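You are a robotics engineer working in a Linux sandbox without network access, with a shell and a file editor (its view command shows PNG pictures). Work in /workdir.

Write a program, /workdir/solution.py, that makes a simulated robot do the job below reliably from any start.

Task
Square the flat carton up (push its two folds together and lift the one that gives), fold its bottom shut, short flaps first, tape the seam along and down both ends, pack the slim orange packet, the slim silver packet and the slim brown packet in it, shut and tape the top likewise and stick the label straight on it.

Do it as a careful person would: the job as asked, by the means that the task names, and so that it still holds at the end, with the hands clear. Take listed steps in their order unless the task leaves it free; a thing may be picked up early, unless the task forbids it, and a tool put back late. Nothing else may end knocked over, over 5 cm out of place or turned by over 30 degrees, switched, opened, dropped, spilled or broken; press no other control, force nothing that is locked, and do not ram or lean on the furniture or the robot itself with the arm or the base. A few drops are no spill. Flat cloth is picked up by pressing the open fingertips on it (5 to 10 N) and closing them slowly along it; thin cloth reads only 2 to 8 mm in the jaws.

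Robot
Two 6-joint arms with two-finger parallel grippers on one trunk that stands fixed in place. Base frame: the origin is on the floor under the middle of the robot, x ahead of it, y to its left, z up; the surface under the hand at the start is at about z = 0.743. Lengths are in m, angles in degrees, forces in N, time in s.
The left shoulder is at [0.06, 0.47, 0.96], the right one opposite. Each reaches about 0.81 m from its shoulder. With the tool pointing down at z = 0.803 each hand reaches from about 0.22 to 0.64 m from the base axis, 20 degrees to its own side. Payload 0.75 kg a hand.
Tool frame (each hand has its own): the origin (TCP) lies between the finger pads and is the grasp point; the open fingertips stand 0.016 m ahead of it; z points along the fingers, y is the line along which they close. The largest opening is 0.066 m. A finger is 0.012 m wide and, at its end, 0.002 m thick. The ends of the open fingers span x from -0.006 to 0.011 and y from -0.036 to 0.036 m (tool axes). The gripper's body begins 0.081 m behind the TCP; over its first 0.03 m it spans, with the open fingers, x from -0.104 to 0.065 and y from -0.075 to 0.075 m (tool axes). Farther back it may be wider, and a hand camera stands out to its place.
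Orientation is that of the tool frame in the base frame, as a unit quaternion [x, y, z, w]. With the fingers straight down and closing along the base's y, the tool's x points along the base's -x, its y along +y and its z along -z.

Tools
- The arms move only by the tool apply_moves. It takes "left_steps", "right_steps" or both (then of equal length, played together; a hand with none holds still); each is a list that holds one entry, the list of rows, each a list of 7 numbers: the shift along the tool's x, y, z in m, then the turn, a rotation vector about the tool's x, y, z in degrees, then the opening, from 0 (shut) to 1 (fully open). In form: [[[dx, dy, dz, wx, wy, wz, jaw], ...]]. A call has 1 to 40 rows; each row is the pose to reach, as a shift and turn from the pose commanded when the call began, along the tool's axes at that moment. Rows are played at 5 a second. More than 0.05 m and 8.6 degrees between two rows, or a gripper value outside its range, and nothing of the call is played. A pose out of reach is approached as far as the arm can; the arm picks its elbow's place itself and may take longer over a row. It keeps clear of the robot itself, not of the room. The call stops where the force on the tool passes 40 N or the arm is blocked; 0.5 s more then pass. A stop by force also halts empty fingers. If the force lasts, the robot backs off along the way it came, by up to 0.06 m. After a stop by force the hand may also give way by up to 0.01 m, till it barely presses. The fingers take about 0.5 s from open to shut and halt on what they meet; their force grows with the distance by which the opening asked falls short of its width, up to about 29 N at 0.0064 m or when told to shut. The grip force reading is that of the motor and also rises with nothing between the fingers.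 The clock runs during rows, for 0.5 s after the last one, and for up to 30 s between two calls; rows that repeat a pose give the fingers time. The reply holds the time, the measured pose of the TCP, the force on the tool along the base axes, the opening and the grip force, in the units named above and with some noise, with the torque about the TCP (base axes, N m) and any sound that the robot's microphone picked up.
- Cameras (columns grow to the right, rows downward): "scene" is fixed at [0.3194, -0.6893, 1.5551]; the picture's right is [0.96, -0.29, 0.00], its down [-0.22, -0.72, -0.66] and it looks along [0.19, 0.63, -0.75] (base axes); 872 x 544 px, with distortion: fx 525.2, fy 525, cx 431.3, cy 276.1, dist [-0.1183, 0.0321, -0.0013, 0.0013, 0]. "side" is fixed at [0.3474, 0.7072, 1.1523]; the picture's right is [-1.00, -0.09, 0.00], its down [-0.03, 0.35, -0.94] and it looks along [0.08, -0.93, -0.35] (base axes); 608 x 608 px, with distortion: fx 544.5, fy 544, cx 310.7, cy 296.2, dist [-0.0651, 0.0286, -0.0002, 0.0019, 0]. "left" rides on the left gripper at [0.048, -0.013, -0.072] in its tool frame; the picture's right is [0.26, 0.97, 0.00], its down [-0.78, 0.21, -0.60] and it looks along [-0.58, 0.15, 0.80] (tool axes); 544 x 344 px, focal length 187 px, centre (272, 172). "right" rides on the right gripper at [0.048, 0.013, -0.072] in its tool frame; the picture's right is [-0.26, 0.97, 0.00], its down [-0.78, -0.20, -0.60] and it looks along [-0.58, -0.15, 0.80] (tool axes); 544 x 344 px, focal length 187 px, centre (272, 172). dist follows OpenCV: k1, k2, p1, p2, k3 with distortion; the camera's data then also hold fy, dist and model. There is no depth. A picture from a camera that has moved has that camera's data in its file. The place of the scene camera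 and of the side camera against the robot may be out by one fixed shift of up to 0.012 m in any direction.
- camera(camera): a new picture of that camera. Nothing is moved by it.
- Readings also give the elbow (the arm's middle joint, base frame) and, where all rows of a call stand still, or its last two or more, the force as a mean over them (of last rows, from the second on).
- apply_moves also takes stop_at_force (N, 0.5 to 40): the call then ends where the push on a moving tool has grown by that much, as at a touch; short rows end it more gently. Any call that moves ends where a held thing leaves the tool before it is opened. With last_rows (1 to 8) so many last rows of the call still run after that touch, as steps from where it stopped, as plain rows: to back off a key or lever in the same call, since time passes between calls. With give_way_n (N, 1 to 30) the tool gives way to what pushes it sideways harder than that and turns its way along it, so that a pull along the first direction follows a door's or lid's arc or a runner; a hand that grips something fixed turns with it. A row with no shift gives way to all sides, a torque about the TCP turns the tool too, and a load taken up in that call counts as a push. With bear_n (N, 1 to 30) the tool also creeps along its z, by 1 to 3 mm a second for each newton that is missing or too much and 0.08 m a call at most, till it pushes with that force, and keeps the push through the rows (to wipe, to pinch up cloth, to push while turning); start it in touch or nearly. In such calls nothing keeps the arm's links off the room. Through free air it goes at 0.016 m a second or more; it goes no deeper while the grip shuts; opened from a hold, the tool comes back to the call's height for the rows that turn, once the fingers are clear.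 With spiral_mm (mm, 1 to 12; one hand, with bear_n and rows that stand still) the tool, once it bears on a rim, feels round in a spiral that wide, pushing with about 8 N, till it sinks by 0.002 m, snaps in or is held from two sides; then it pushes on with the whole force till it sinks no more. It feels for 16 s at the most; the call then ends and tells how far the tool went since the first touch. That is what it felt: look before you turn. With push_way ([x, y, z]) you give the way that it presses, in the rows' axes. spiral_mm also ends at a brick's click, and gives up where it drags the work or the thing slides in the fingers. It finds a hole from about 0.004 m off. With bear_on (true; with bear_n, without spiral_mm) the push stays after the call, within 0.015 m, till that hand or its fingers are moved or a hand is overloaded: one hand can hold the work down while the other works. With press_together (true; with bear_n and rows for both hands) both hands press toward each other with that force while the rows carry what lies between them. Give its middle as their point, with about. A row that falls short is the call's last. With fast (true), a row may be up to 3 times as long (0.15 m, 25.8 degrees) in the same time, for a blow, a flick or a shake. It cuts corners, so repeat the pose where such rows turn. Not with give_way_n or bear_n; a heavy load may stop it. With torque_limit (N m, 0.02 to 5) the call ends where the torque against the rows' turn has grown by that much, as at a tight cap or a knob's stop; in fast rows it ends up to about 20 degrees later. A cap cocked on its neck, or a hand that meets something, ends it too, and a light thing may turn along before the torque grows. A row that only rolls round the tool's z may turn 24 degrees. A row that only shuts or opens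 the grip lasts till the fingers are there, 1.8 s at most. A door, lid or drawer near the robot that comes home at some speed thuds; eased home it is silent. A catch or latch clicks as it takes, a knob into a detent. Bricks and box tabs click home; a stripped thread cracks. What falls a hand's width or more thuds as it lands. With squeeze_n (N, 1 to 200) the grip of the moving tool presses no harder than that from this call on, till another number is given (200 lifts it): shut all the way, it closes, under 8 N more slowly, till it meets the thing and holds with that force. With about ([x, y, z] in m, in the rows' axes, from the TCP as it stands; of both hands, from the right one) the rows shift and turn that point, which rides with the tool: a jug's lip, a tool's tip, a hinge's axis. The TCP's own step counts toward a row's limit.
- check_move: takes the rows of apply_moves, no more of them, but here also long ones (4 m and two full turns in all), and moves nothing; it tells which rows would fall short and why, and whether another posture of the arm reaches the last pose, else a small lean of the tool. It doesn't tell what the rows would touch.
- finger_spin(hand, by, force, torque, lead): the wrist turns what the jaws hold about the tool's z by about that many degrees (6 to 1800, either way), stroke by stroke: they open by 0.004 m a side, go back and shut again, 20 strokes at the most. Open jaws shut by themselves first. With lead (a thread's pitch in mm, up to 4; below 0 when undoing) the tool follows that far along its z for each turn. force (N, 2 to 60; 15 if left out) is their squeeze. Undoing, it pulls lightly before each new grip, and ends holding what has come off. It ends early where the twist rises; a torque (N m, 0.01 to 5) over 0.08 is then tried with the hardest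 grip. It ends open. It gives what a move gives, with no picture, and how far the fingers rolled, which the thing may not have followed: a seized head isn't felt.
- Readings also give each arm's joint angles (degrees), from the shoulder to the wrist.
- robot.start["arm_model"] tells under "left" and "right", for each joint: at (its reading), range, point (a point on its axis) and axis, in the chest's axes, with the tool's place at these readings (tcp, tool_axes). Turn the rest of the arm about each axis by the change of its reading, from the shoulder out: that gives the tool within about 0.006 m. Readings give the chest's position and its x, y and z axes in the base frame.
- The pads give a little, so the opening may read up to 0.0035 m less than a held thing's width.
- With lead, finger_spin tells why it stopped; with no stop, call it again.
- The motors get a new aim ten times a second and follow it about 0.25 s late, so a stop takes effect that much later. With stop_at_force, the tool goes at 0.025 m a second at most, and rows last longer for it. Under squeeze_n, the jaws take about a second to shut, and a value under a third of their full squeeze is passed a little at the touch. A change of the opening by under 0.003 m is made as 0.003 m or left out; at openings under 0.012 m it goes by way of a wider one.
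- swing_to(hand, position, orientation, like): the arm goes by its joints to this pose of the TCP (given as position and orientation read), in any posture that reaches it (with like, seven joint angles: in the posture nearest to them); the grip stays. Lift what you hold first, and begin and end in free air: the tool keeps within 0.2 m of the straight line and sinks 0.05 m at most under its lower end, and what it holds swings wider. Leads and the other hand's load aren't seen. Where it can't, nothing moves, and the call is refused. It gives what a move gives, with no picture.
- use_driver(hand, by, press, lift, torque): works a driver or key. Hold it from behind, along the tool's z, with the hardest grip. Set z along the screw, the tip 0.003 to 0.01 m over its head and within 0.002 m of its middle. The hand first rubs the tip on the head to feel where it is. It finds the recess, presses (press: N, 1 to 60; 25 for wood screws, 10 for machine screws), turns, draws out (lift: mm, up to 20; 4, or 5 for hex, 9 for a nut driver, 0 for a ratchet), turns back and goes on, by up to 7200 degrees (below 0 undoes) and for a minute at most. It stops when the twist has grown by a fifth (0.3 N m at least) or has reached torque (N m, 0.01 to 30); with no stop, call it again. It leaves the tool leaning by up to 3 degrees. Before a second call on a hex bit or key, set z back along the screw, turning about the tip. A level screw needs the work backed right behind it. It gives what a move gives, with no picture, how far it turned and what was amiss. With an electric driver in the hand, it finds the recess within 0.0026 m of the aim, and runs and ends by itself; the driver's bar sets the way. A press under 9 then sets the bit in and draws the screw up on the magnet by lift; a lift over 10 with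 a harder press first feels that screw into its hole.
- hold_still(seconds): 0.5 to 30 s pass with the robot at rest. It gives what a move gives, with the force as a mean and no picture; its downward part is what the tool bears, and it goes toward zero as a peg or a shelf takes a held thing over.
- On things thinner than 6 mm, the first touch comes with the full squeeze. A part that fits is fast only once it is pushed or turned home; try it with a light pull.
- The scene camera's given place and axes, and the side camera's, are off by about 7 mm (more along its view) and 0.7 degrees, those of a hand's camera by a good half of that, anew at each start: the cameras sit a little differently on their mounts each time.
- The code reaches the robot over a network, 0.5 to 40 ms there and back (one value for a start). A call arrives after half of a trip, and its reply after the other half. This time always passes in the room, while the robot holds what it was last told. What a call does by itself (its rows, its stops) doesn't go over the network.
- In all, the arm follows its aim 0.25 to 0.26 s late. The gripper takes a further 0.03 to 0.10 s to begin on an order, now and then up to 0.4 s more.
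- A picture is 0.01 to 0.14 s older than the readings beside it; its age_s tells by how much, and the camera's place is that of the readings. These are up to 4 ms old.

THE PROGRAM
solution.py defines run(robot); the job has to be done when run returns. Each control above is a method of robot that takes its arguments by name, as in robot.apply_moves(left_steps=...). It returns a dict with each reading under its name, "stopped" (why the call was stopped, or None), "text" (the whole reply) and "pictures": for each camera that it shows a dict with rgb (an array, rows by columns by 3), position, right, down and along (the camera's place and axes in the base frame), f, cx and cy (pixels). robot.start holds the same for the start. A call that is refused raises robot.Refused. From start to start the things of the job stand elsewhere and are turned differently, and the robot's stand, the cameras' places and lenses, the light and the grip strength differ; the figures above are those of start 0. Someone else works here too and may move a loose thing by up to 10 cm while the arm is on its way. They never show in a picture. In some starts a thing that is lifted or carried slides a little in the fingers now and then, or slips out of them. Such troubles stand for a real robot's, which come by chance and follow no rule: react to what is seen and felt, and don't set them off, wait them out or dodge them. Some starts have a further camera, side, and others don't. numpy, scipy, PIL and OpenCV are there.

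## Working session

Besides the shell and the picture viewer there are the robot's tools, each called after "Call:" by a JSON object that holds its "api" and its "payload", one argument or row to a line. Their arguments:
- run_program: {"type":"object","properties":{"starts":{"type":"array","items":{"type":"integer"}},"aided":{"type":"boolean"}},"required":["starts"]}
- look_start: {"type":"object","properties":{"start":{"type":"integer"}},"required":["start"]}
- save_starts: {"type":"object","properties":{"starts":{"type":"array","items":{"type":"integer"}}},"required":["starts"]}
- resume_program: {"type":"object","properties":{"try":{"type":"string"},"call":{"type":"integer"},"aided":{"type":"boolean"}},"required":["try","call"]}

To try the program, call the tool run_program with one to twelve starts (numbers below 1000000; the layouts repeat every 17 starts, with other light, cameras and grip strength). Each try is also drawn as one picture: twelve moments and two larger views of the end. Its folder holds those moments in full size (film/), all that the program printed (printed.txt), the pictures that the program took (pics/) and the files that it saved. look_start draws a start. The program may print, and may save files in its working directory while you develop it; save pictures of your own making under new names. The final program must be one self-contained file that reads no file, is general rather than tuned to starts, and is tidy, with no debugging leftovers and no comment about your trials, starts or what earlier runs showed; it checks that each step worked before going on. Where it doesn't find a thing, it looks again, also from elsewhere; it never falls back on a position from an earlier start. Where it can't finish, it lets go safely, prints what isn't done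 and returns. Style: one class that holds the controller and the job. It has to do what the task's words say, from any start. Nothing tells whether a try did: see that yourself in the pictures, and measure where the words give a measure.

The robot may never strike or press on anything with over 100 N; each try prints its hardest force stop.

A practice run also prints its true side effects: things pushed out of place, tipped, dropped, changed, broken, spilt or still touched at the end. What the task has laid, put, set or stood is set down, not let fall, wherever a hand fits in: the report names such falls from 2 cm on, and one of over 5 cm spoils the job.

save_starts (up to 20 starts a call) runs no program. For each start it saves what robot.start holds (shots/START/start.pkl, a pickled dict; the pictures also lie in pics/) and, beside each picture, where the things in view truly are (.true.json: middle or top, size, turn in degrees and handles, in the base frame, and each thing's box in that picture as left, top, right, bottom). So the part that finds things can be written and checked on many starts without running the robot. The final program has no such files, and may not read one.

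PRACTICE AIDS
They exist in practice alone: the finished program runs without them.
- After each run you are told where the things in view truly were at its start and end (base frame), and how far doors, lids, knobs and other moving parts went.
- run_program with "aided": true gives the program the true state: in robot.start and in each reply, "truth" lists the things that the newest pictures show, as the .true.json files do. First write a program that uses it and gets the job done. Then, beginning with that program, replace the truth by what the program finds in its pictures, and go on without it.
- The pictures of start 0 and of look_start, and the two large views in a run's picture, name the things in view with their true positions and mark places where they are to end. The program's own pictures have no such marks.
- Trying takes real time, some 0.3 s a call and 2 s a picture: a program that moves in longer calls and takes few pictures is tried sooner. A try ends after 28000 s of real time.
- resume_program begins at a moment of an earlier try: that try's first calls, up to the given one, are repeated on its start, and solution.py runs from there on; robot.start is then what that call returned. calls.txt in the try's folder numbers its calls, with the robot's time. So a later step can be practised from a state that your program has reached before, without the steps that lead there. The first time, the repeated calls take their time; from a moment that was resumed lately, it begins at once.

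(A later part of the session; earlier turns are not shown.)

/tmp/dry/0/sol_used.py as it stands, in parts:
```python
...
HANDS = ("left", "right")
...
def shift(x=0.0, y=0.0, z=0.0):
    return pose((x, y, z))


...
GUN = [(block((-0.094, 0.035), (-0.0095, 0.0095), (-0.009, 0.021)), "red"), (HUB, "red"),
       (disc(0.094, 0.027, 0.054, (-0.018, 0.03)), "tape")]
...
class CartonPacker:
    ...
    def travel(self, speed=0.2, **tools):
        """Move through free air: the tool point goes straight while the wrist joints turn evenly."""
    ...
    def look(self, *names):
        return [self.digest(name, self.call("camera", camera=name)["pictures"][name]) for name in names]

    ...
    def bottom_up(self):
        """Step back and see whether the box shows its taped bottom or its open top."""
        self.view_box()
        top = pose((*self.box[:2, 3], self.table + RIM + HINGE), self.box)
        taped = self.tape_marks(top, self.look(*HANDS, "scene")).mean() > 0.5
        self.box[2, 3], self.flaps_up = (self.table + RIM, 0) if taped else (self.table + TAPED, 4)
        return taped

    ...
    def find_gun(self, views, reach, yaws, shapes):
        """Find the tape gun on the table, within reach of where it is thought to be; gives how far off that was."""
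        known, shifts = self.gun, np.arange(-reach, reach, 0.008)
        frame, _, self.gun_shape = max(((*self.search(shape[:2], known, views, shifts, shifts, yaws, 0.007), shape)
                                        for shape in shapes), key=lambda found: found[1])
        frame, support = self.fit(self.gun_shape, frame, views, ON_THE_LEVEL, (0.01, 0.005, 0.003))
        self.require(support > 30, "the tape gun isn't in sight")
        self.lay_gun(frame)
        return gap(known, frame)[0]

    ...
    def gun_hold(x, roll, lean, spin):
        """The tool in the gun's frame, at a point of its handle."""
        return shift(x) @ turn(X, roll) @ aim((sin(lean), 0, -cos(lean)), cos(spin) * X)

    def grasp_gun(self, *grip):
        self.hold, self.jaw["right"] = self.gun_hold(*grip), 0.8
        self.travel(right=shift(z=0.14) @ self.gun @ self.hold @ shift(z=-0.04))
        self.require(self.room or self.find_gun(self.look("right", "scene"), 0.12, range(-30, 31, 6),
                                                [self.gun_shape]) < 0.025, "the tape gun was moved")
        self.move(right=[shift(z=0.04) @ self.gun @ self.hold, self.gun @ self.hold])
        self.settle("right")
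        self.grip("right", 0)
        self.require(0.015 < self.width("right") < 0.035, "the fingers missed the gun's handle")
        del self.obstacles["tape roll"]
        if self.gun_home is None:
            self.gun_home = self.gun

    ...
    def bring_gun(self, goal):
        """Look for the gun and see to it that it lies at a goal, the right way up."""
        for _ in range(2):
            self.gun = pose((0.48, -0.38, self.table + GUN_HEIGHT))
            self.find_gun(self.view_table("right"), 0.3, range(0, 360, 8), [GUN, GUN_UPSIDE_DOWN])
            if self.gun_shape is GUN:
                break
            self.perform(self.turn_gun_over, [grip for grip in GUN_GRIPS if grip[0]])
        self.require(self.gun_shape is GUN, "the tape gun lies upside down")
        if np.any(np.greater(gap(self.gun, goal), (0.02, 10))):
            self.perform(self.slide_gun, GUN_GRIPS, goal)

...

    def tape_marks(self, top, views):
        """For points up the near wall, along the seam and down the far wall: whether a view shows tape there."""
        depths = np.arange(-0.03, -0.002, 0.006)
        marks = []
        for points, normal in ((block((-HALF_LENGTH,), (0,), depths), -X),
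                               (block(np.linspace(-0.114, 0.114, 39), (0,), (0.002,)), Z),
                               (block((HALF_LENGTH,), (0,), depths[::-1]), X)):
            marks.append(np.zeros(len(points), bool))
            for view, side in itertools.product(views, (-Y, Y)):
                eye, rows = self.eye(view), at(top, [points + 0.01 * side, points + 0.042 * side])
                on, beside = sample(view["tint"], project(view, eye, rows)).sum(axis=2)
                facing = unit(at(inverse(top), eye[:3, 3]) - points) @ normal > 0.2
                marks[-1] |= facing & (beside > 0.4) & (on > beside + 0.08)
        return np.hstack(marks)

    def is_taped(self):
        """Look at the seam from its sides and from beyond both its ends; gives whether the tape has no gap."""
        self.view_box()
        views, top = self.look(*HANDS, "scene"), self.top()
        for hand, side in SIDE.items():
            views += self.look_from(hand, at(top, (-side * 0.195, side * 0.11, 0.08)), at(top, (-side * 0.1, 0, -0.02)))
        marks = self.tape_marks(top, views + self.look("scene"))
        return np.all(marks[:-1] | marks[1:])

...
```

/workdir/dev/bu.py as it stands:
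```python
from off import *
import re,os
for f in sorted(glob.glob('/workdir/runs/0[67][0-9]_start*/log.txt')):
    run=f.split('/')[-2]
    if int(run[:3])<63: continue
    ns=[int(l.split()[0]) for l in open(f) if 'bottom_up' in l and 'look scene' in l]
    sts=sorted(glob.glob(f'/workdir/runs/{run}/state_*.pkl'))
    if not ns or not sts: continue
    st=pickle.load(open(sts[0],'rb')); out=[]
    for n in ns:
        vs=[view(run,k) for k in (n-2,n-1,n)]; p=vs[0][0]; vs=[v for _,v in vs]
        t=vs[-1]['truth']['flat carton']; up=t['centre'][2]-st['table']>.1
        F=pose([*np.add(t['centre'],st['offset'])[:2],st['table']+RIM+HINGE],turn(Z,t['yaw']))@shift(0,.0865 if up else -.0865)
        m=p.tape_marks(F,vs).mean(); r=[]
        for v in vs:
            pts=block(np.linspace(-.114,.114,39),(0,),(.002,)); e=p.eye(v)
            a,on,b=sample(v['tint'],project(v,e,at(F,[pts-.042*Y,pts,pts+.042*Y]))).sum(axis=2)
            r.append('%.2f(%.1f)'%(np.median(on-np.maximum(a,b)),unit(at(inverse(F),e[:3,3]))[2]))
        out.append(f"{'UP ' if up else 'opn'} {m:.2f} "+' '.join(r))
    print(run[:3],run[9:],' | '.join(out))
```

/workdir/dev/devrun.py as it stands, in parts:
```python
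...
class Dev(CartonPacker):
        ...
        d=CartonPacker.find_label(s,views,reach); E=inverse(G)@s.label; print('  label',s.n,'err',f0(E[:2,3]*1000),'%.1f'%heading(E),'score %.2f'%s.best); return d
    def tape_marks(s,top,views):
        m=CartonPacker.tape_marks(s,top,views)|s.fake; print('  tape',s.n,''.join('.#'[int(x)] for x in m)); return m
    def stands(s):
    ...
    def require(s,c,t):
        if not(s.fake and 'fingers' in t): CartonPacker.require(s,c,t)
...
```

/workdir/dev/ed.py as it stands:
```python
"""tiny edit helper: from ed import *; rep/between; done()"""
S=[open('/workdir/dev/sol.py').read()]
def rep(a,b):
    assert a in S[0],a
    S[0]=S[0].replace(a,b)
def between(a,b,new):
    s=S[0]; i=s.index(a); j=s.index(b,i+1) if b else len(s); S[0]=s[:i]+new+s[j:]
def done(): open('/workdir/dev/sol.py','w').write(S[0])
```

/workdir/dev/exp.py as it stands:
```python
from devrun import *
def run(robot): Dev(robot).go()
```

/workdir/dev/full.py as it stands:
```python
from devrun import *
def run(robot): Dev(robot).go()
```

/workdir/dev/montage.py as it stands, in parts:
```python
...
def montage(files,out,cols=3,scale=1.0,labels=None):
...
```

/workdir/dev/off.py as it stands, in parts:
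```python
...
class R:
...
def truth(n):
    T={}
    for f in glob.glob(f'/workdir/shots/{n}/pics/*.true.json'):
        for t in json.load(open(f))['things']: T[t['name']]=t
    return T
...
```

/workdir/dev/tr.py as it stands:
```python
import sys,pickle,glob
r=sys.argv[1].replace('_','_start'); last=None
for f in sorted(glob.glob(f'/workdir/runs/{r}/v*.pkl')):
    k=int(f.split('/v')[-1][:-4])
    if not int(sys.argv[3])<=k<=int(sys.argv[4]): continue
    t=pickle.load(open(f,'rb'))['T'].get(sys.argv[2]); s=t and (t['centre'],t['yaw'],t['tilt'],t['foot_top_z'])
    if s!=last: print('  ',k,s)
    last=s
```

```bash
cd /workdir/dev; cat > e1.py <<'E'
from ed import *
rep('''def tape_marks(self, top, views):''','''def tape_marks(self, top, views, contrast):''')
rep('''(on > beside + 0.08)''','''(on > beside + contrast)''')
rep('''self.tape_marks(top, views + self.look("scene"))''','''self.tape_marks(top, views + self.look("scene"), 0.08)''')
rep('''self.tape_marks(top, self.look(*HANDS, "scene")).mean()''','''self.tape_marks(top, self.look(*HANDS, "scene"), 0.3).mean()''')
rep('''shifts, shifts, yaws, 0.007), shape)''','''shifts, shifts, yaws, 0.01), shape)''')
rep('''0.3, range(0, 360, 8), [GUN''','''0.3, range(0, 360, 6), [GUN''')
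rep('''self.require(support > 30, "the tape gun isn't''','''self.require(support > 22, "the tape gun isn't''')
rep('''    def grasp_gun(self, *grip):
        self.hold, self.jaw["right"] = self.gun_hold(*grip), 0.8
        self.travel(right=shift(z=0.14) @ self.gun @ self.hold @ shift(z=-0.04))
''','''    def grasp_gun(self, x, roll, lean, spin):
        self.hold, self.jaw["right"] = self.gun_hold(x, roll, lean, spin), 0.8
        looking = self.gun_hold(x, roll, lean if spin else max(lean, 25), spin)
        self.travel(right=shift(z=0.14) @ self.gun @ looking @ shift(z=-0.04))
''')
done()
E
./py e1.py; sed -i 's/def tape_marks(s,top,views):/def tape_marks(s,*a):/; s/CartonPacker.tape_marks(s,top,views)/CartonPacker.tape_marks(s,*a)/' devrun.py; sed -i 's/p.tape_marks(F,vs)/p.tape_marks(F,vs,.3)/' bu.py; ./py bu.py | awk '{o=""; for(i=1;i<=NF;i++) if($i=="UP"||$i=="opn") o=o" "$i" "$(i+1); printf "%s;",o}'; echo; ./L 071_28 358 364 190; ./py tr.py 071_28 "slim orange packet" 350 375
```

```text
 UP 0.90 opn 0.00; UP 0.90 opn 0.00; UP 0.90 opn 0.00; UP 0.90 opn 0.00; UP 0.90 opn 0.04; UP 0.90 opn 0.00; UP 0.90 opn 0.00; UP 0.90 opn 0.00; UP 0.90 opn 0.00; UP 0.90 opn 0.00; UP 0.90 opn 0.00; UP 0.90 opn 0.04; UP 0.90 opn 0.00; UP 0.90 opn 0.00; UP 0.90 opn 0.00; UP 0.90 opn 0.00; UP 0.90 opn 0.00; UP 0.90 opn 0.00; UP 0.90 opn 0.00; UP 0.90 opn 0.00; UP 0.90 opn 0.00; UP 0.90 opn 0.00 opn 0.00 opn 0.00; UP 0.90 opn 0.00; UP 0.90 opn 0.00;
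359 pack:1289 travel | l e -0,2,-0 F 0,1,0 w66 | c 0.442,-0.007,0.795 y-25 t90 w89 b91,91,90,90 t-0,0,0,1
360 pack:1290 move | l e -2,-0,2 F -0,-1,1 w66 | c 0.442,-0.007,0.795 y-25 t90 w89 b91,91,90,90 t-0,0,0,1
362 pack:1294 move | l e 1,0,0 F -2,1,0 w66 | c 0.442,-0.007,0.795 y-25 t90 w89 b91,91,90,90 t-0,0,0,1
363 pack:1296 move | l e 3,-8,10 F -1,-3,2 w66 | c 0.442,-0.007,0.795 y-25 t90 w89 b91,91,90,90 t-0,0,0,1 stopped in row 6 (left hand): the force on the tool changed by as much as was asked;
364 recover:599 press | l e 1,-0,4 F 0,-2,-1 w66 | r e -0,0,0 F -0,1,-1 w66 | c 0.442,-0.007,0.795 y-25 t90 w89 b91,91,90,90 t-0,0,0,1
   351 ([0.342, 0.23, 0.754], 66.0, 0, [0.742, 0.765])
   372 ([0.388, 0.276, 0.754], 66.0, 0, [0.742, 0.765])
```

```bash
cd /workdir/dev; cat dry.py pdry.sh; cat > t1.py <<'E'
from off import *
T=truth(14)
for n,t in T.items():
    if 'flap' not in n and 'wall' not in n: print(n,t.get('centre'),t.get('size'),t.get('yaw'),t.get('handles',''))
s=R(14).start
ims=[cv2.resize(p['rgb'][:,:,::-1],(872,544)) for n,p in s['pictures'].items() if n in('scene','side')]
print({n:p['position'] for n,p in s['pictures'].items()},s['left_position'],s['right_position'])
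montage(ims,'/workdir/v/m.png',1,1)
E
./py t1.py
```

```text
"""kinematic dry run of dev/exp.py on layouts: dry.py [layouts]"""
import sys,os,json,glob,re,pickle,traceback; sys.path.insert(0,'/workdir/dev')
from off import *
class Fake:
    class Refused(Exception): pass
    def __init__(s,start,state=None):
        s.layout=start%17; s.start=R(start%17).start; T=truth(start%17)
        s.q={h:np.delete(s.start[h+'_joint angles'],2) for h in HANDS}; s.cmd={h:tool_pose(h,s.q[h]) for h in HANDS}; s.jaw={h:1 for h in HANDS}; s.t=0
        for f in sorted(glob.glob('/workdir/runs/*/state_[67]?.pkl')):
            if int(f.split('start')[1].split('/')[0])%17==s.layout and int(f.split('/')[3][:3])>=37: T={**pickle.load(open(f,'rb'))['T'],**T}
        c=T['flat carton']['centre']; T.setdefault('red tape gun',dict(name='red tape gun',centre=[.52,c[1]-.43,c[2]+.027],yaw=10,size=[.307,.125,.058]))
        if state:
            d=pickle.load(open(state,'rb')); T=d['T']; s.cmd=dict(d['ordered']); s.q={h:arm_joints(h,s.cmd[h]) for h in HANDS}
        s.T=list(T.values()); s.pics=s.start['pictures']; s.start.update(s.reply()); s.start['pictures']=s.pics; s.warn=set(); s.near={}; s.trace=[]
    def reply(s):
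        r=dict(stopped=None,text='time_s',time_s=round(s.t,1),truth=s.T,pictures={})
        for h in HANDS:
            r[h+'_position']=s.cmd[h][:3,3].tolist(); r[h+'_orientation']=Rotation.from_matrix(s.cmd[h][:3,:3]).as_quat().tolist(); r[h+'_joint angles']=np.insert(s.q[h],2,0).tolist()
            r[h+'_wrist_force']=[0,0,0]; r[h+'_ft_torque']=[0,0,0]; r[h+'_gripper_width']=s.jaw[h]*0.066; r[h+'_gripper_force']=0
        return r
    def apply_moves(s,**kw):
        st=[f for f in traceback.extract_stack() if f.filename.endswith('sol.py') and f.name not in('play','call','move','travel','perform')]; where='/'.join(f'{f.name}:{f.lineno}' for f in st[-2:])
        A=dict(s.cmd); H=[h for h in HANDS if h+'_steps' in kw]; n=len(kw[H[0]+'_steps'][0]); assert n<=40
        for k in range(n):
            for h in H:
                r=kw[h+'_steps'][0][k]; T=A[h]@pose(r[:3],turn(r[3:6])); d,a=gap(s.cmd[h],T); s.cmd[h]=T
                if d>0.05 or a>8.6: raise s.Refused(f'row too long {d} {a}')
                q=arm_joints(h,T)
                if q is None: raise s.Refused('cmd out of reach')
                if np.abs(q-s.q[h]).max()>40: s.warn.add(f'{where} {h} jump')
                s.q[h]=q; s.jaw[h]=r[6]
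            for h in H: s.hits(h,where)
            s.trace.append((where,dict(s.q),dict(s.jaw)))
        s.t+=0.5+0.2*n; return s.reply()
    def swing_to(s,hand,position,orientation,like=None):
        s.cmd[hand]=pose(position,Rotation.from_quat(orientation).as_matrix()); s.q[hand]=arm_joints(hand,s.cmd[hand]); return s.reply()
    def hits(s,h,where):
        L=np.linspace; w=s.jaw[h]*.033; T=s.p.goal(h) if 0 else s.cmd[h]
        parts=dict(rail=block(L(-.03,.03,5),L(-.075,.075,9),(-.081,-.11)),dummy=block(L(-.11,-.06,4),L(-.021,.021,3),(-.095,-.13)),cam=block((.04,.066),L(-.021,.021,3),(-.075,-.105)),
            finger=np.vstack([L([0,k*(w+.006),0.004],[0,k*(w+.04),-.05],5) for k in(-1,1)]),wrist=block((-.04,0,.04),(-.04,0,.04),L(-.12,-.23,5)))
        obst={'plate':(shift(-.1,0,.415),np.array([.56,1.3,.83]))}
        for t in s.T:
            if t['name'] in('label','label feeder','red tape gun') or 'packet' in t['name']:
                if not any(k in where for k in {'label':('label',),'feeder':('label',),'gun':('gun','tape','lift','set_down','let_go'),'packet':('lift','rake','pack','label','shove')}[t['name'].split()[-1]]): obst[t['name'].split()[-1]]=(pose(t['centre'],turn(Z,t['yaw'])),np.maximum(t['size'],.02))
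        if 'gun' in obst: G=obst['gun'][0]; obst['gun']=(G@shift(.036,.009),np.array([.1,.1,.058])); obst['handle']=(G@shift(-.087,-.018),np.array([.13,.02,.03]))
        O=s.cmd[HANDS[h=='left']]; obst.update(Orail=(O@shift(z=-.096),np.array([.06,.15,.03])),Odummy=(O@shift(-.07,0,-.112),np.array([.08,.042,.036])),Ocam=(O@shift(.045,0,-.09),np.array([.042,.042,.03])),Owrist=(O@shift(z=-.175),np.array([.08,.08,.13])),Ofinger=(O@shift(z=-.035),np.array([.025,.03+s.jaw[HANDS[h=='left']]*.066,.1])))
        for n,P in parts.items():
            P=at(T,P)
            for o,(F,size) in obst.items():
                d=(np.abs(at(inverse(F),P))-size/2).max(1).min()
                k=f"{where.split(':')[0]} {h[0]} {n}-{o}"
                if d<(.004 if o[0]!='O' else -.006 if o=='Ofinger' else 0): s.near[k]=min(s.near.get(k,(9,'')),(round(d*1000),where.split('/')[0]))
    def hold_still(s,seconds): s.t+=seconds; return s.reply()
    def camera(s,camera): return dict(text='taken',stopped=None,pictures={camera:s.pics[camera]},truth=s.T)
if __name__=='__main__':
    src=open('/workdir/dev/full.py').read(); m=re.search(r"state=\('(\w+)',(\d+)\)",src)
    D='/tmp/dry/'+(sys.argv+['a'])[1]; os.system(f'rm -rf {D}; mkdir -p {D}'); os.chdir(D); out=sys.stdout; W={}; WH={}
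    for start in [int(m.group(1).split('start')[1])] if m else map(int,sys.argv[1:] or range(17)):
        sys.stdout=open('out.txt','w',buffering=1); g={}; exec(compile(src,'/workdir/dev/full.py','exec'),g); f=Fake(start,m and f'/workdir/runs/{m.group(1)}/state_{m.group(2)}.pkl')
        try: g['run'](f); res='ok'
        except RuntimeError as e: res=str(e)+str([f'{x.name}:{x.lineno}' for x in traceback.extract_tb(e.__traceback__) if x.filename.endswith('sol.py')][:3])
        for k,(d,w) in f.near.items(): W.setdefault(k,[]).append(f'{start}:{d}'); WH[k]=w
        L=[l.strip(' >\n') for l in open('out.txt') if l.startswith('  >') and ('room' not in l or os.environ.get('SHOW','zzz') in l or min(map(float,l.split()[-2:]))<float(os.environ.get('ROOM',.5)))]
        print(start,res,round(f.t),*L,*sorted(f.warn),sep=' | ',file=out,end='\n' if f.warn or L else '; ')
    print(file=out)
    for k in W: print(k,WH[k].split(':')[1],'-',*W[k][:8],file=out)
for g in "0 1 2 3 4 5 6 7" "8 9 10 11 12 13 14 15 16"; do ( OMP_NUM_THREADS=1 python /workdir/dev/dry.py $g > /tmp/dry2_$(echo $g | cut -d' ' -f1).txt 2>&1 ) & done; wait; cat /tmp/dry2_?.txt | grep -v -E '^$|finger-handle' | sed -E 's/\| pack brown 0 [^|]*room -[0-9.]+ 1.0 ?/|rake/' | cut -c1-250 | head -40
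flat carton [0.472, 0.228, 0.732] [0.24, 0.101, 0.004] -53.0 
slim orange packet [0.23, 0.318, 0.742] [0.136, 0.053, 0.023] -48.0 
flat carton inside None [0.228, 0.158] -53.0 
slim silver packet [0.311, 0.372, 0.742] [0.136, 0.053, 0.023] 126.0 
slim brown packet [0.369, 0.422, 0.742] [0.136, 0.053, 0.023] -49.0 
label [0.439, 0.469, 0.806] [0.076, 0.114, 0.0] -48.0 
label feeder [0.458, 0.486, 0.768] [0.12, 0.118, 0.075] -48.0 
{'scene': array([ 0.4  , -0.62 ,  1.808]), 'right': array([0.234, 0.058, 1.007]), 'left': array([0.245, 0.401, 1.111]), 'side': array([ 0.432, -2.298,  1.985])} [0.292, 0.4142, 1.038] [0.2821, 0.0441, 0.9353]
```

View /workdir/v/m.png

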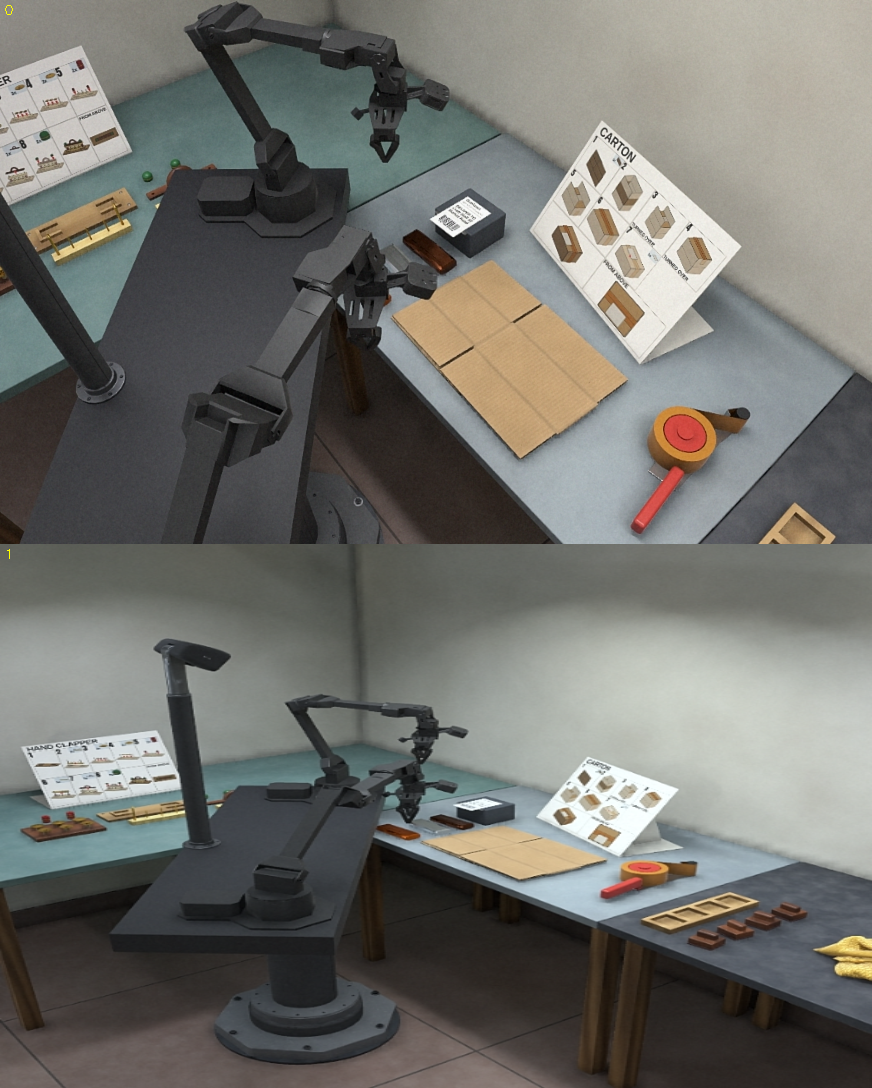

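```bash
cd /workdir/dev; grep turn_over ../runs/070_start26/log.txt | tail -7 | cut -c1-210; for r in 071_start19 071_start20 071_start32; do grep turn_over ../runs/$r/log.txt | tail -5 | head -3| cut -c1-150; done; sh pdry.sh
```

```text
307 turn_over:971 move | l e 5,5,1 F -3,5,1 w66 | r e 1,-2,0 F -4,-5,2 w66 | c 0.478,-0.006,0.870 y152 t90 w89 b92,91,90,90 t0,-0,0,0
308 turn_over:974 move | l e 8,4,2 F 5,14,1 w66 | r e 2,-0,0 F -10,-15,1 w66 | c 0.480,-0.004,0.870 y152 t90 w89 b92,91,90,90 t0,-0,1,0
309 turn_over:974 move | l e 12,6,6 F 3,14,1 w66 | r e -3,3,-0 F -4,-13,2 w66 | c 0.434,-0.061,0.870 y177 t90 w89 b92,91,90,90 t0,-0,0,0
310 turn_over:974 move | l e 9,5,3 F 3,13,-2 w66 | r e -6,3,-1 F -1,-12,-3 w66 | c 0.429,-0.062,0.937 y177 t89 w89 b92,91,90,90 t0,-0,0,0
311 turn_over:974 move | l e 5,1,14 F 1,12,1 w66 | r e 2,-2,-2 F 1,-13,-6 w66 | c 0.449,-0.068,0.939 y-158 t90 w89 b92,91,90,90 t0,-0,0,0
312 turn_over:974 move | l e -6,-3,1 F -2,15,0 w66 | r e 7,-7,3 F -1,-13,2 w66 | c 0.449,-0.072,0.893 y-5 t91 w89 b91,91,90,90 t0,-0,0,0
313 turn_over:974 move | l e 6,2,7 F 1,2,0 w66 | r e 7,-5,9 F 1,-1,1 w66 | c 0.456,-0.068,0.786 y-4 t90 w89 b91,90,90,90 t-0,-0,0,0 stopped in row 9 (left hand): the force on the tool passed its limit at 40 N (
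317 turn_over:995 move | l e 3,1,5 F -2,16,1 w66 | r e 3,-2,2 F -2,-13,2 w66 | c 0.424,-0.078,0.897 y-4 t92 w89 b93,92,90,90 t0,-0,-0,0
318 turn_over:995 move | l e 3,0,6 F -2,17,1 w66 | r e 3,-4,2 F -2,-14,0 w66 | c 0.425,-0.079,0.824 y-4 t93 w89 b93,91,90,90 t0,-0,-0,0
319 turn_over:995 move | l e 6,2,2 F 2,13,-3 w66 | r e 0,-4,1 F 1,-14,-3 w66 | c 0.424,-0.078,0.791 y-4 t90 w89 b92,91,90,90 t0,-0,-0,0
316 turn_over:995 move | l e -4,-2,5 F -3,18,0 w66 | r e 6,-5,2 F 1,-16,1 w66 | c 0.437,-0.103,0.905 y-6 t93 w89 b93,92,90,90 t0,-0,0,1
317 turn_over:995 move | l e -4,-3,5 F -5,18,1 w66 | r e 6,-9,-0 F -0,-13,0 w66 | c 0.436,-0.105,0.829 y-6 t94 w89 b93,92,90,90 t0,-0,0,1
318 turn_over:995 move | l e 6,2,2 F 1,14,-2 w66 | r e 1,-4,1 F 1,-13,-2 w66 | c 0.434,-0.099,0.795 y-5 t90 w89 b92,91,90,90 t0,-0,0,1
320 turn_over:995 move | l e -2,0,3 F -4,15,0 w66 | r e 9,-6,3 F -0,-13,2 w66 | c 0.442,-0.046,0.888 y-6 t91 w88 b92,91,90,90 t0,-0,0,1
321 turn_over:995 move | l e -2,-1,3 F -4,18,1 w66 | r e 9,-9,2 F -2,-16,0 w66 | c 0.442,-0.047,0.813 y-6 t92 w88 b91,91,90,90 t0,-0,0,1
322 turn_over:995 move | l e 8,5,1 F 2,14,-2 w66 | r e 5,-4,2 F -2,-15,-2 w66 | c 0.447,-0.042,0.785 y-4 t90 w88 b91,90,90,90 t0,-0,0,1
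0 | ok | 971 | pack orange 1 [(0.03, 0, 28), (0, 0, 20)] l@1295 obst room 0.0 1.0 | pack orange 1 [(0.03, 0, 28), (0, 0, 20)] l@1295 obst room 0.0 1.0 |rake| stick_label [20, 20] l@1399 q6 room 0.3 1.0
1 | ok | 947; 2 | ok | 946 | stick_label [25, 20] l@1404 q4 room 0.3 1.0
3 | ok | 987 |rake
4 | ok | 956; 5 | ok | 937; 6 | ok | 948 |rake
7 | ok | 963; 
open_carton r finger-gun 1432 - 4:2 6:0
open_up r finger-gun 874 - 4:2 6:2
open_carton l finger-packet 1432 - 7:1
open_up l finger-packet 874 - 7:1
square_carton l finger-packet 1438 - 7:1
8 | ok | 958; 9 | ok | 957 | pack brown 0 [(0.03, 170, 28), (0, 0, 20)] l@1297 obst room 0.2 1.0
10 | ok | 954; 11 | ok | 939 |rake
12 | ok | 926; 13 | ok | 927 | stick_label [20, 20] l@1411 obst room 0.4 1.0
14 | the work is out of reach['achieve:1529', 'return_gun:1468', 'bring_gun:1201'] | 422 | open_up [5, 45] r@871 q2 room 0.8 0.4 | square_up [5, 20] r@904 q1 room 0.6 -99.0 | slide_gun [(0, 0, 0, 180), (-0.065, -20, 50, 180)] r@1163 q2 room 1.0 -0.2 
15 | ok | 949; 16 | ok | 944 | stick_label [20, 20] l@1411 obst room 0.3 1.0
open_carton r finger-gun 1432 - 9:-8 13:-11
open_up r finger-gun 874 - 9:-6 13:-8
label_box l rail-plate 1502 - 16:4
```

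```bash
cd /workdir/dev; grep "^313" ../runs/070_start26/log.txt | cut -c130-600; grep turn_over ../runs/070_start26/out.txt | head -2| cut -c1-100; grep -A1 "^ *313" ../runs/070_start26/calls.txt | cut -c1-300; cat > t1.py <<'E'
from off import *
for n,t in truth(9).items():
    if 'flap' not in n and 'wall' not in n: print(n,t.get('centre'),t.get('size'),t.get('yaw'))
E
./py t1.py; ./L 070_26 314 326 100; ./py tr.py 070_26 "label feeder" 300 330
```

```text
,0 stopped in row 9 (left hand): the force on the tool passed its limit at 40 N (the readings are from after the stop); the commanded pose is now the measured one
  > turn_over [(22, 40, -25), (22, 10, 0)] room 0.9 1.0
   >> 313 turn_over:974 move stopped in row 9 (left hand): the force on the tool passed its limit at
313 511.0 s apply_moves
314 511.7 s apply_moves
flat carton [0.421, -0.06, 0.743] [0.24, 0.101, 0.004] -77.0
slim orange packet [0.27, 0.178, 0.753] [0.136, 0.053, 0.023] -89.0
flat carton inside None [0.228, 0.158] -77.0
slim silver packet [0.358, 0.155, 0.753] [0.136, 0.053, 0.023] -100.0
slim brown packet [0.444, 0.211, 0.753] [0.136, 0.053, 0.023] -85.0
label [0.55, 0.215, 0.817] [0.076, 0.114, 0.0] -83.0
label feeder [0.576, 0.218, 0.779] [0.12, 0.118, 0.075] -83.0
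314 recover:596 press | l e -0,-0,3 F 0,2,-2 w66 | r e 0,0,1 F -0,-1,-2 w66 | c 0.456,-0.068,0.786 y
315 recover:598 grip | r e 0,0,1 F -1,-1,-2 w66 | c 0.456,-0.068,0.786 y-4 t90 w89 b90,90,90,90 t-0,
316 rise:559 travel | l e -2,1,14 F 0,-0,-2 w66 | r e -0,-2,7 F -1,0,-2 w66 | c 0.450,-0.068,0.786 y
317 stand_by:568 travel | l e -0,3,7 F 2,-2,1 w66 | r e -0,-1,7 F -0,-1,-2 w66 | c 0.450,-0.068,0.78
318 recover:601 anchor | c 0.450,-0.068,0.786 y-5 t90 w89 b90,90,90,90 t-0,0,0,1
319 recover:601 anchor | c 0.450,-0.068,0.786 y-5 t90 w89 b90,90,90,90 t-0,0,0,1
320 rise:559 travel | l e -2,4,4 F -1,1,-0 w66 | r e 0,-1,7 F -1,-1,-0 w66 | c 0.450,-0.068,0.786 y-
321 stand_by:568 travel | l e 0,-0,-2 F 0,0,1 w66 | r e -1,1,1 F 3,1,1 w66 | c 0.450,-0.068,0.786 y-
   300 ([0.576, 0.218, 0.771], -83.0, 0, [0.733, 0.808])
```

Call:
{"api": "run_program", "payload": {
  "starts": [33,34,35,36,37,38,39,40,41,42],
  "aided": true
}}

```text
start 33: the program ran to its end; ended at 1201 s after 769 calls; force stops 0; side effects: none; picture: runs/072_start33/film.png
truly, at the start (base frame, m): flat carton middle [0.492, -0.123, 0.749], turned -95.0 degrees; slim orange packet middle [0.395, 0.132, 0.758], turned -93.0 degrees; flat carton inside top [0.448, -0.119, 0.835], turned -95.0 degrees; slim silver packet middle [0.48, 0.124, 0.758], turned -95.0 degrees; slim brown packet middle [0.563, 0.218, 0.758], turned 84.0 degrees; label middle [0.655, 0.123, 0.822], turned -95.0 degrees; flat carton left bottom flap middle [0.406, -0.08, 0.756], turned to 0.0 degrees (shut 90.0, open 0.0); flat carton front bottom flap middle [0.399, -0.115, 0.749], turned to 0.0 degrees (shut 90.0, open 0.0); flat carton back bottom flap middle [0.384, -0.284, 0.758], turned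 to 0.0 degrees (shut 90.0, open 0.0); flat carton left wall middle [0.496, -0.088, 0.756], turned to 2.0 degrees (shut 90.0, open 0.0); label feeder middle [0.681, 0.121, 0.784], turned -95.0 degrees; flat carton right bottom flap middle [0.385, -0.319, 0.752], turned to -0.0 degrees (shut 90.0, open 0.0); flat carton back wall middle [0.477, -0.292, 0.758], turned to 178.0 degrees (shut 90.0, open 0.0); flat carton right wall middle [0.474, -0.327, 0.752], turned to 2.0 degrees (shut 90.0, open 0.0); flat carton left top flap middle [0.585, -0.096, 0.756], turned to 0.0 degrees (shut 90.0, open 0.0)
truly, at the end (base frame, m): flat carton middle [0.47, -0.008, 0.799], turned -26.0 degrees; slim orange packet middle [0.472, -0.041, 0.766], turned -26.0 degrees; flat carton inside top [0.432, -0.087, 0.755], turned -26.0 degrees; slim silver packet middle [0.4, -0.135, 0.766], turned -26.0 degrees; slim brown packet middle [0.436, -0.087, 0.766], turned 154.0 degrees; label middle [0.419, -0.121, 0.852], turned -116.0 degrees; flat carton back wall middle [0.395, -0.165, 0.799], turned to 90.3 degrees (shut 90.0, open 0.0); flat carton back top flap middle [0.414, -0.126, 0.85], turned to 90.2 degrees (shut 90.0, open 0.0); flat carton left top flap middle [0.362, -0.053, 0.846], turned to 89.9 degrees (shut 90.0, open 0.0); flat carton front top flap middle [0.451, -0.047, 0.85], turned to 90.2 degrees (shut 90.0, open 0.0); flat carton left wall middle [0.323, -0.034, 0.799], turned to 89.7 degrees (shut 90.0, open 0.0); flat carton right top flap middle [0.503, -0.121, 0.846], turned to 89.9 degrees (shut 90.0, open 0.0); red tape gun middle [0.468, -0.551, 0.776], turned 6.0 degrees; flat carton back bottom flap middle [0.414, -0.126, 0.749], turned to 90.0 degrees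 (shut 90.0, open 0.0); flat carton right wall middle [0.542, -0.14, 0.799], turned to 89.7 degrees (shut 90.0, open 0.0); flat carton left bottom flap middle [0.362, -0.053, 0.752], turned to 89.7 degrees (shut 90.0, open 0.0)
truly, parts that move: flat carton left bottom flap turns from 90 (shut) to 0 (open) degrees: 0 at the start, 0 to 152 on the way, 89.7 at the end; flat carton front bottom flap turns from 90 (shut) to 0 (open) degrees: 0 at the start, 0 to 90.4 on the way, 90 at the end; flat carton back bottom flap turns from 90 (shut) to 0 (open) degrees: 0 at the start, -0.9 to 90.4 on the way, 90 at the end; flat carton left wall turns from 90 (shut) to 0 (open) degrees: 2 at the start, 2 to 135 on the way, 89.7 at the end; flat carton right bottom flap turns from 90 (shut) to 0 (open) degrees: -0 at the start, -0 to 146.5 on the way, 89.8 at the end; flat carton back wall turns from 90 (shut) to 0 (open) degrees: 178 at the start, 45 to 178 on the way, 90.3 at the end; flat carton right wall turns from 90 (shut) to 0 (open) degrees: 2 at the start, 2 to 135 on the way, 89.7 at the end; flat carton left top flap turns from 90 (shut) to 0 (open) degrees: 0 at the start, 0 to 142.6 on the way, 89.9 at the end

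start 34: the program ran to its end; ended at 1168 s after 758 calls; force stops 0; side effects: none; picture: runs/072_start34/film.png
truly, at the start (base frame, m): flat carton middle [0.492, -0.134, 0.739], turned -95.0 degrees; slim orange packet middle [0.389, 0.081, 0.748], turned -105.0 degrees; flat carton inside top [0.447, -0.13, 0.825], turned -95.0 degrees; slim silver packet middle [0.479, 0.113, 0.748], turned -95.0 degrees; slim brown packet middle [0.564, 0.106, 0.748], turned -97.0 degrees; label middle [0.655, 0.112, 0.812], turned -95.0 degrees; flat carton left bottom flap middle [0.405, -0.091, 0.745], turned to 0.0 degrees (shut 90.0, open 0.0); flat carton front bottom flap middle [0.398, -0.125, 0.739], turned to 0.0 degrees (shut 90.0, open 0.0); flat carton back bottom flap middle [0.383, -0.295, 0.748], turned to 0.0 degrees (shut 90.0, open 0.0); flat carton left wall middle [0.495, -0.099, 0.745], turned to 2.0 degrees (shut 90.0, open 0.0); flat carton right bottom flap middle [0.383, -0.33, 0.742], turned to -0.0 degrees (shut 90.0, open 0.0); flat carton back wall middle [0.476, -0.303, 0.748], turned to 178.0 degrees (shut 90.0, open 0.0); label feeder middle [0.68, 0.11, 0.774], turned -95.0 degrees; flat carton right wall middle [0.473, -0.338, 0.742], turned to 2.0 degrees (shut 90.0, open 0.0); flat carton left top flap middle [0.584, -0.107, 0.745], turned to 0.0 degrees (shut 90.0, open 0.0); flat carton front top flap middle [0.585, -0.142, 0.739], turned to 0.0 degrees (shut 90.0, open 0.0)
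truly, at the end (base frame, m): flat carton middle [0.446, -0.024, 0.789], turned -27.0 degrees; slim orange packet middle [0.452, -0.058, 0.755], turned -27.0 degrees; flat carton inside top [0.407, -0.101, 0.745], turned -27.0 degrees; slim silver packet middle [0.373, -0.148, 0.755], turned -25.0 degrees; slim brown packet middle [0.423, -0.107, 0.755], turned -26.0 degrees; label middle [0.391, -0.134, 0.842], turned -117.0 degrees; flat carton back wall middle [0.368, -0.179, 0.789], turned to 90.0 degrees (shut 90.0, open 0.0); flat carton back top flap middle [0.387, -0.14, 0.84], turned to 90.2 degrees (shut 90.0, open 0.0); flat carton left top flap middle [0.337, -0.066, 0.836], turned to 89.9 degrees (shut 90.0, open 0.0); flat carton front top flap middle [0.427, -0.062, 0.84], turned to 90.0 degrees (shut 90.0, open 0.0); flat carton left wall middle [0.298, -0.047, 0.789], turned to 90.0 degrees (shut 90.0, open 0.0); flat carton right top flap middle [0.477, -0.136, 0.836], turned to 89.9 degrees (shut 90.0, open 0.0); red tape gun middle [0.466, -0.559, 0.766], turned 6.0 degrees; flat carton right wall middle [0.516, -0.156, 0.789], turned to 90.0 degrees (shut 90.0, open 0.0); flat carton back bottom flap middle [0.387, -0.14, 0.739], turned to 90.0 degrees (shut 90.0, open 0.0); flat carton left bottom flap middle [0.337, -0.066, 0.742], turned to 89.7 degrees (shut 90.0, open 0.0)
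truly, parts that move: flat carton left bottom flap turns from 90 (shut) to 0 (open) degrees: 0 at the start, 0 to 148.9 on the way, 89.7 at the end; flat carton front bottom flap turns from 90 (shut) to 0 (open) degrees: 0 at the start, 0 to 90.3 on the way, 90 at the end; flat carton back bottom flap turns from 90 (shut) to 0 (open) degrees: 0 at the start, -1.7 to 90.3 on the way, 90 at the end; flat carton left wall turns from 90 (shut) to 0 (open) degrees: 2 at the start, 2 to 135 on the way, 90 at the end; flat carton right bottom flap turns from 90 (shut) to 0 (open) degrees: -0 at the start, -0 to 148.4 on the way, 89.7 at the end; flat carton back wall turns from 90 (shut) to 0 (open) degrees: 178 at the start, 45 to 178 on the way, 90 at the end; flat carton right wall turns from 90 (shut) to 0 (open) degrees: 2 at the start, 2 to 135 on the way, 90 at the end; flat carton left top flap turns from 90 (shut) to 0 (open) degrees: 0 at the start, 0 to 142.8 on the way, 89.9 at the end

start 35: the program ran to its end; ended at 1171 s after 753 calls; force stops 0; side effects: none; picture: runs/072_start35/film.png
truly, at the start (base frame, m): flat carton middle [0.483, -0.062, 0.734], turned -71.0 degrees; slim orange packet middle [0.343, 0.146, 0.744], turned -77.0 degrees; flat carton inside top [0.441, -0.076, 0.821], turned -71.0 degrees; slim silver packet middle [0.423, 0.22, 0.744], turned -80.0 degrees; slim brown packet middle [0.505, 0.226, 0.744], turned -79.0 degrees; label middle [0.613, 0.261, 0.807], turned -101.0 degrees; flat carton left bottom flap middle [0.386, -0.058, 0.741], turned to 0.0 degrees (shut 90.0, open 0.0); flat carton front bottom flap middle [0.394, -0.092, 0.734], turned to 0.0 degrees (shut 90.0, open 0.0);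 flat carton left wall middle [0.471, -0.028, 0.741], turned to 2.0 degrees (shut 90.0, open 0.0); flat carton back bottom flap middle [0.449, -0.253, 0.744], turned to 0.0 degrees (shut 90.0, open 0.0); flat carton left top flap middle [0.557, 0.001, 0.741], turned to 0.0 degrees (shut 90.0, open 0.0); label feeder middle [0.639, 0.257, 0.77], turned -101.0 degrees; flat carton back wall middle [0.538, -0.223, 0.744], turned to 178.0 degrees (shut 90.0, open 0.0); flat carton right bottom flap middle [0.464, -0.285, 0.737], turned to -0.0 degrees (shut 90.0, open 0.0); flat carton front top flap middle [0.572, -0.031, 0.734], turned to 0.0 degrees (shut 90.0, open 0.0); flat carton right wall middle [0.549, -0.256, 0.737], turned to 2.0 degrees (shut 90.0, open 0.0)
truly, at the end (base frame, m): flat carton middle [0.453, -0.001, 0.785], turned -24.0 degrees; slim orange packet middle [0.451, -0.032, 0.751], turned -23.0 degrees; flat carton inside top [0.418, -0.08, 0.74], turned -24.0 degrees; slim silver packet middle [0.391, -0.132, 0.751], turned -24.0 degrees; slim brown packet middle [0.425, -0.085, 0.751], turned -23.0 degrees; label middle [0.407, -0.116, 0.837], turned -113.0 degrees; flat carton back wall middle [0.384, -0.161, 0.785], turned to 90.5 degrees (shut 90.0, open 0.0); flat carton back top flap middle [0.402, -0.121, 0.835], turned to 90.2 degrees (shut 90.0, open 0.0); flat carton left top flap middle [0.347, -0.049, 0.831], turned to 89.9 degrees (shut 90.0, open 0.0); flat carton front top flap middle [0.436, -0.041, 0.835], turned to 90.2 degrees (shut 90.0, open 0.0); flat carton left wall middle [0.307, -0.032, 0.785], turned to 89.5 degrees (shut 90.0, open 0.0); flat carton right top flap middle [0.49, -0.113, 0.831], turned to 89.9 degrees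 (shut 90.0, open 0.0); flat carton back bottom flap middle [0.402, -0.121, 0.734], turned to 90.0 degrees (shut 90.0, open 0.0); flat carton left bottom flap middle [0.347, -0.049, 0.738], turned to 89.7 degrees (shut 90.0, open 0.0); flat carton right wall middle [0.53, -0.13, 0.785], turned to 89.5 degrees (shut 90.0, open 0.0); flat carton front bottom flap middle [0.436, -0.041, 0.734], turned to 90.0 degrees (shut 90.0, open 0.0)
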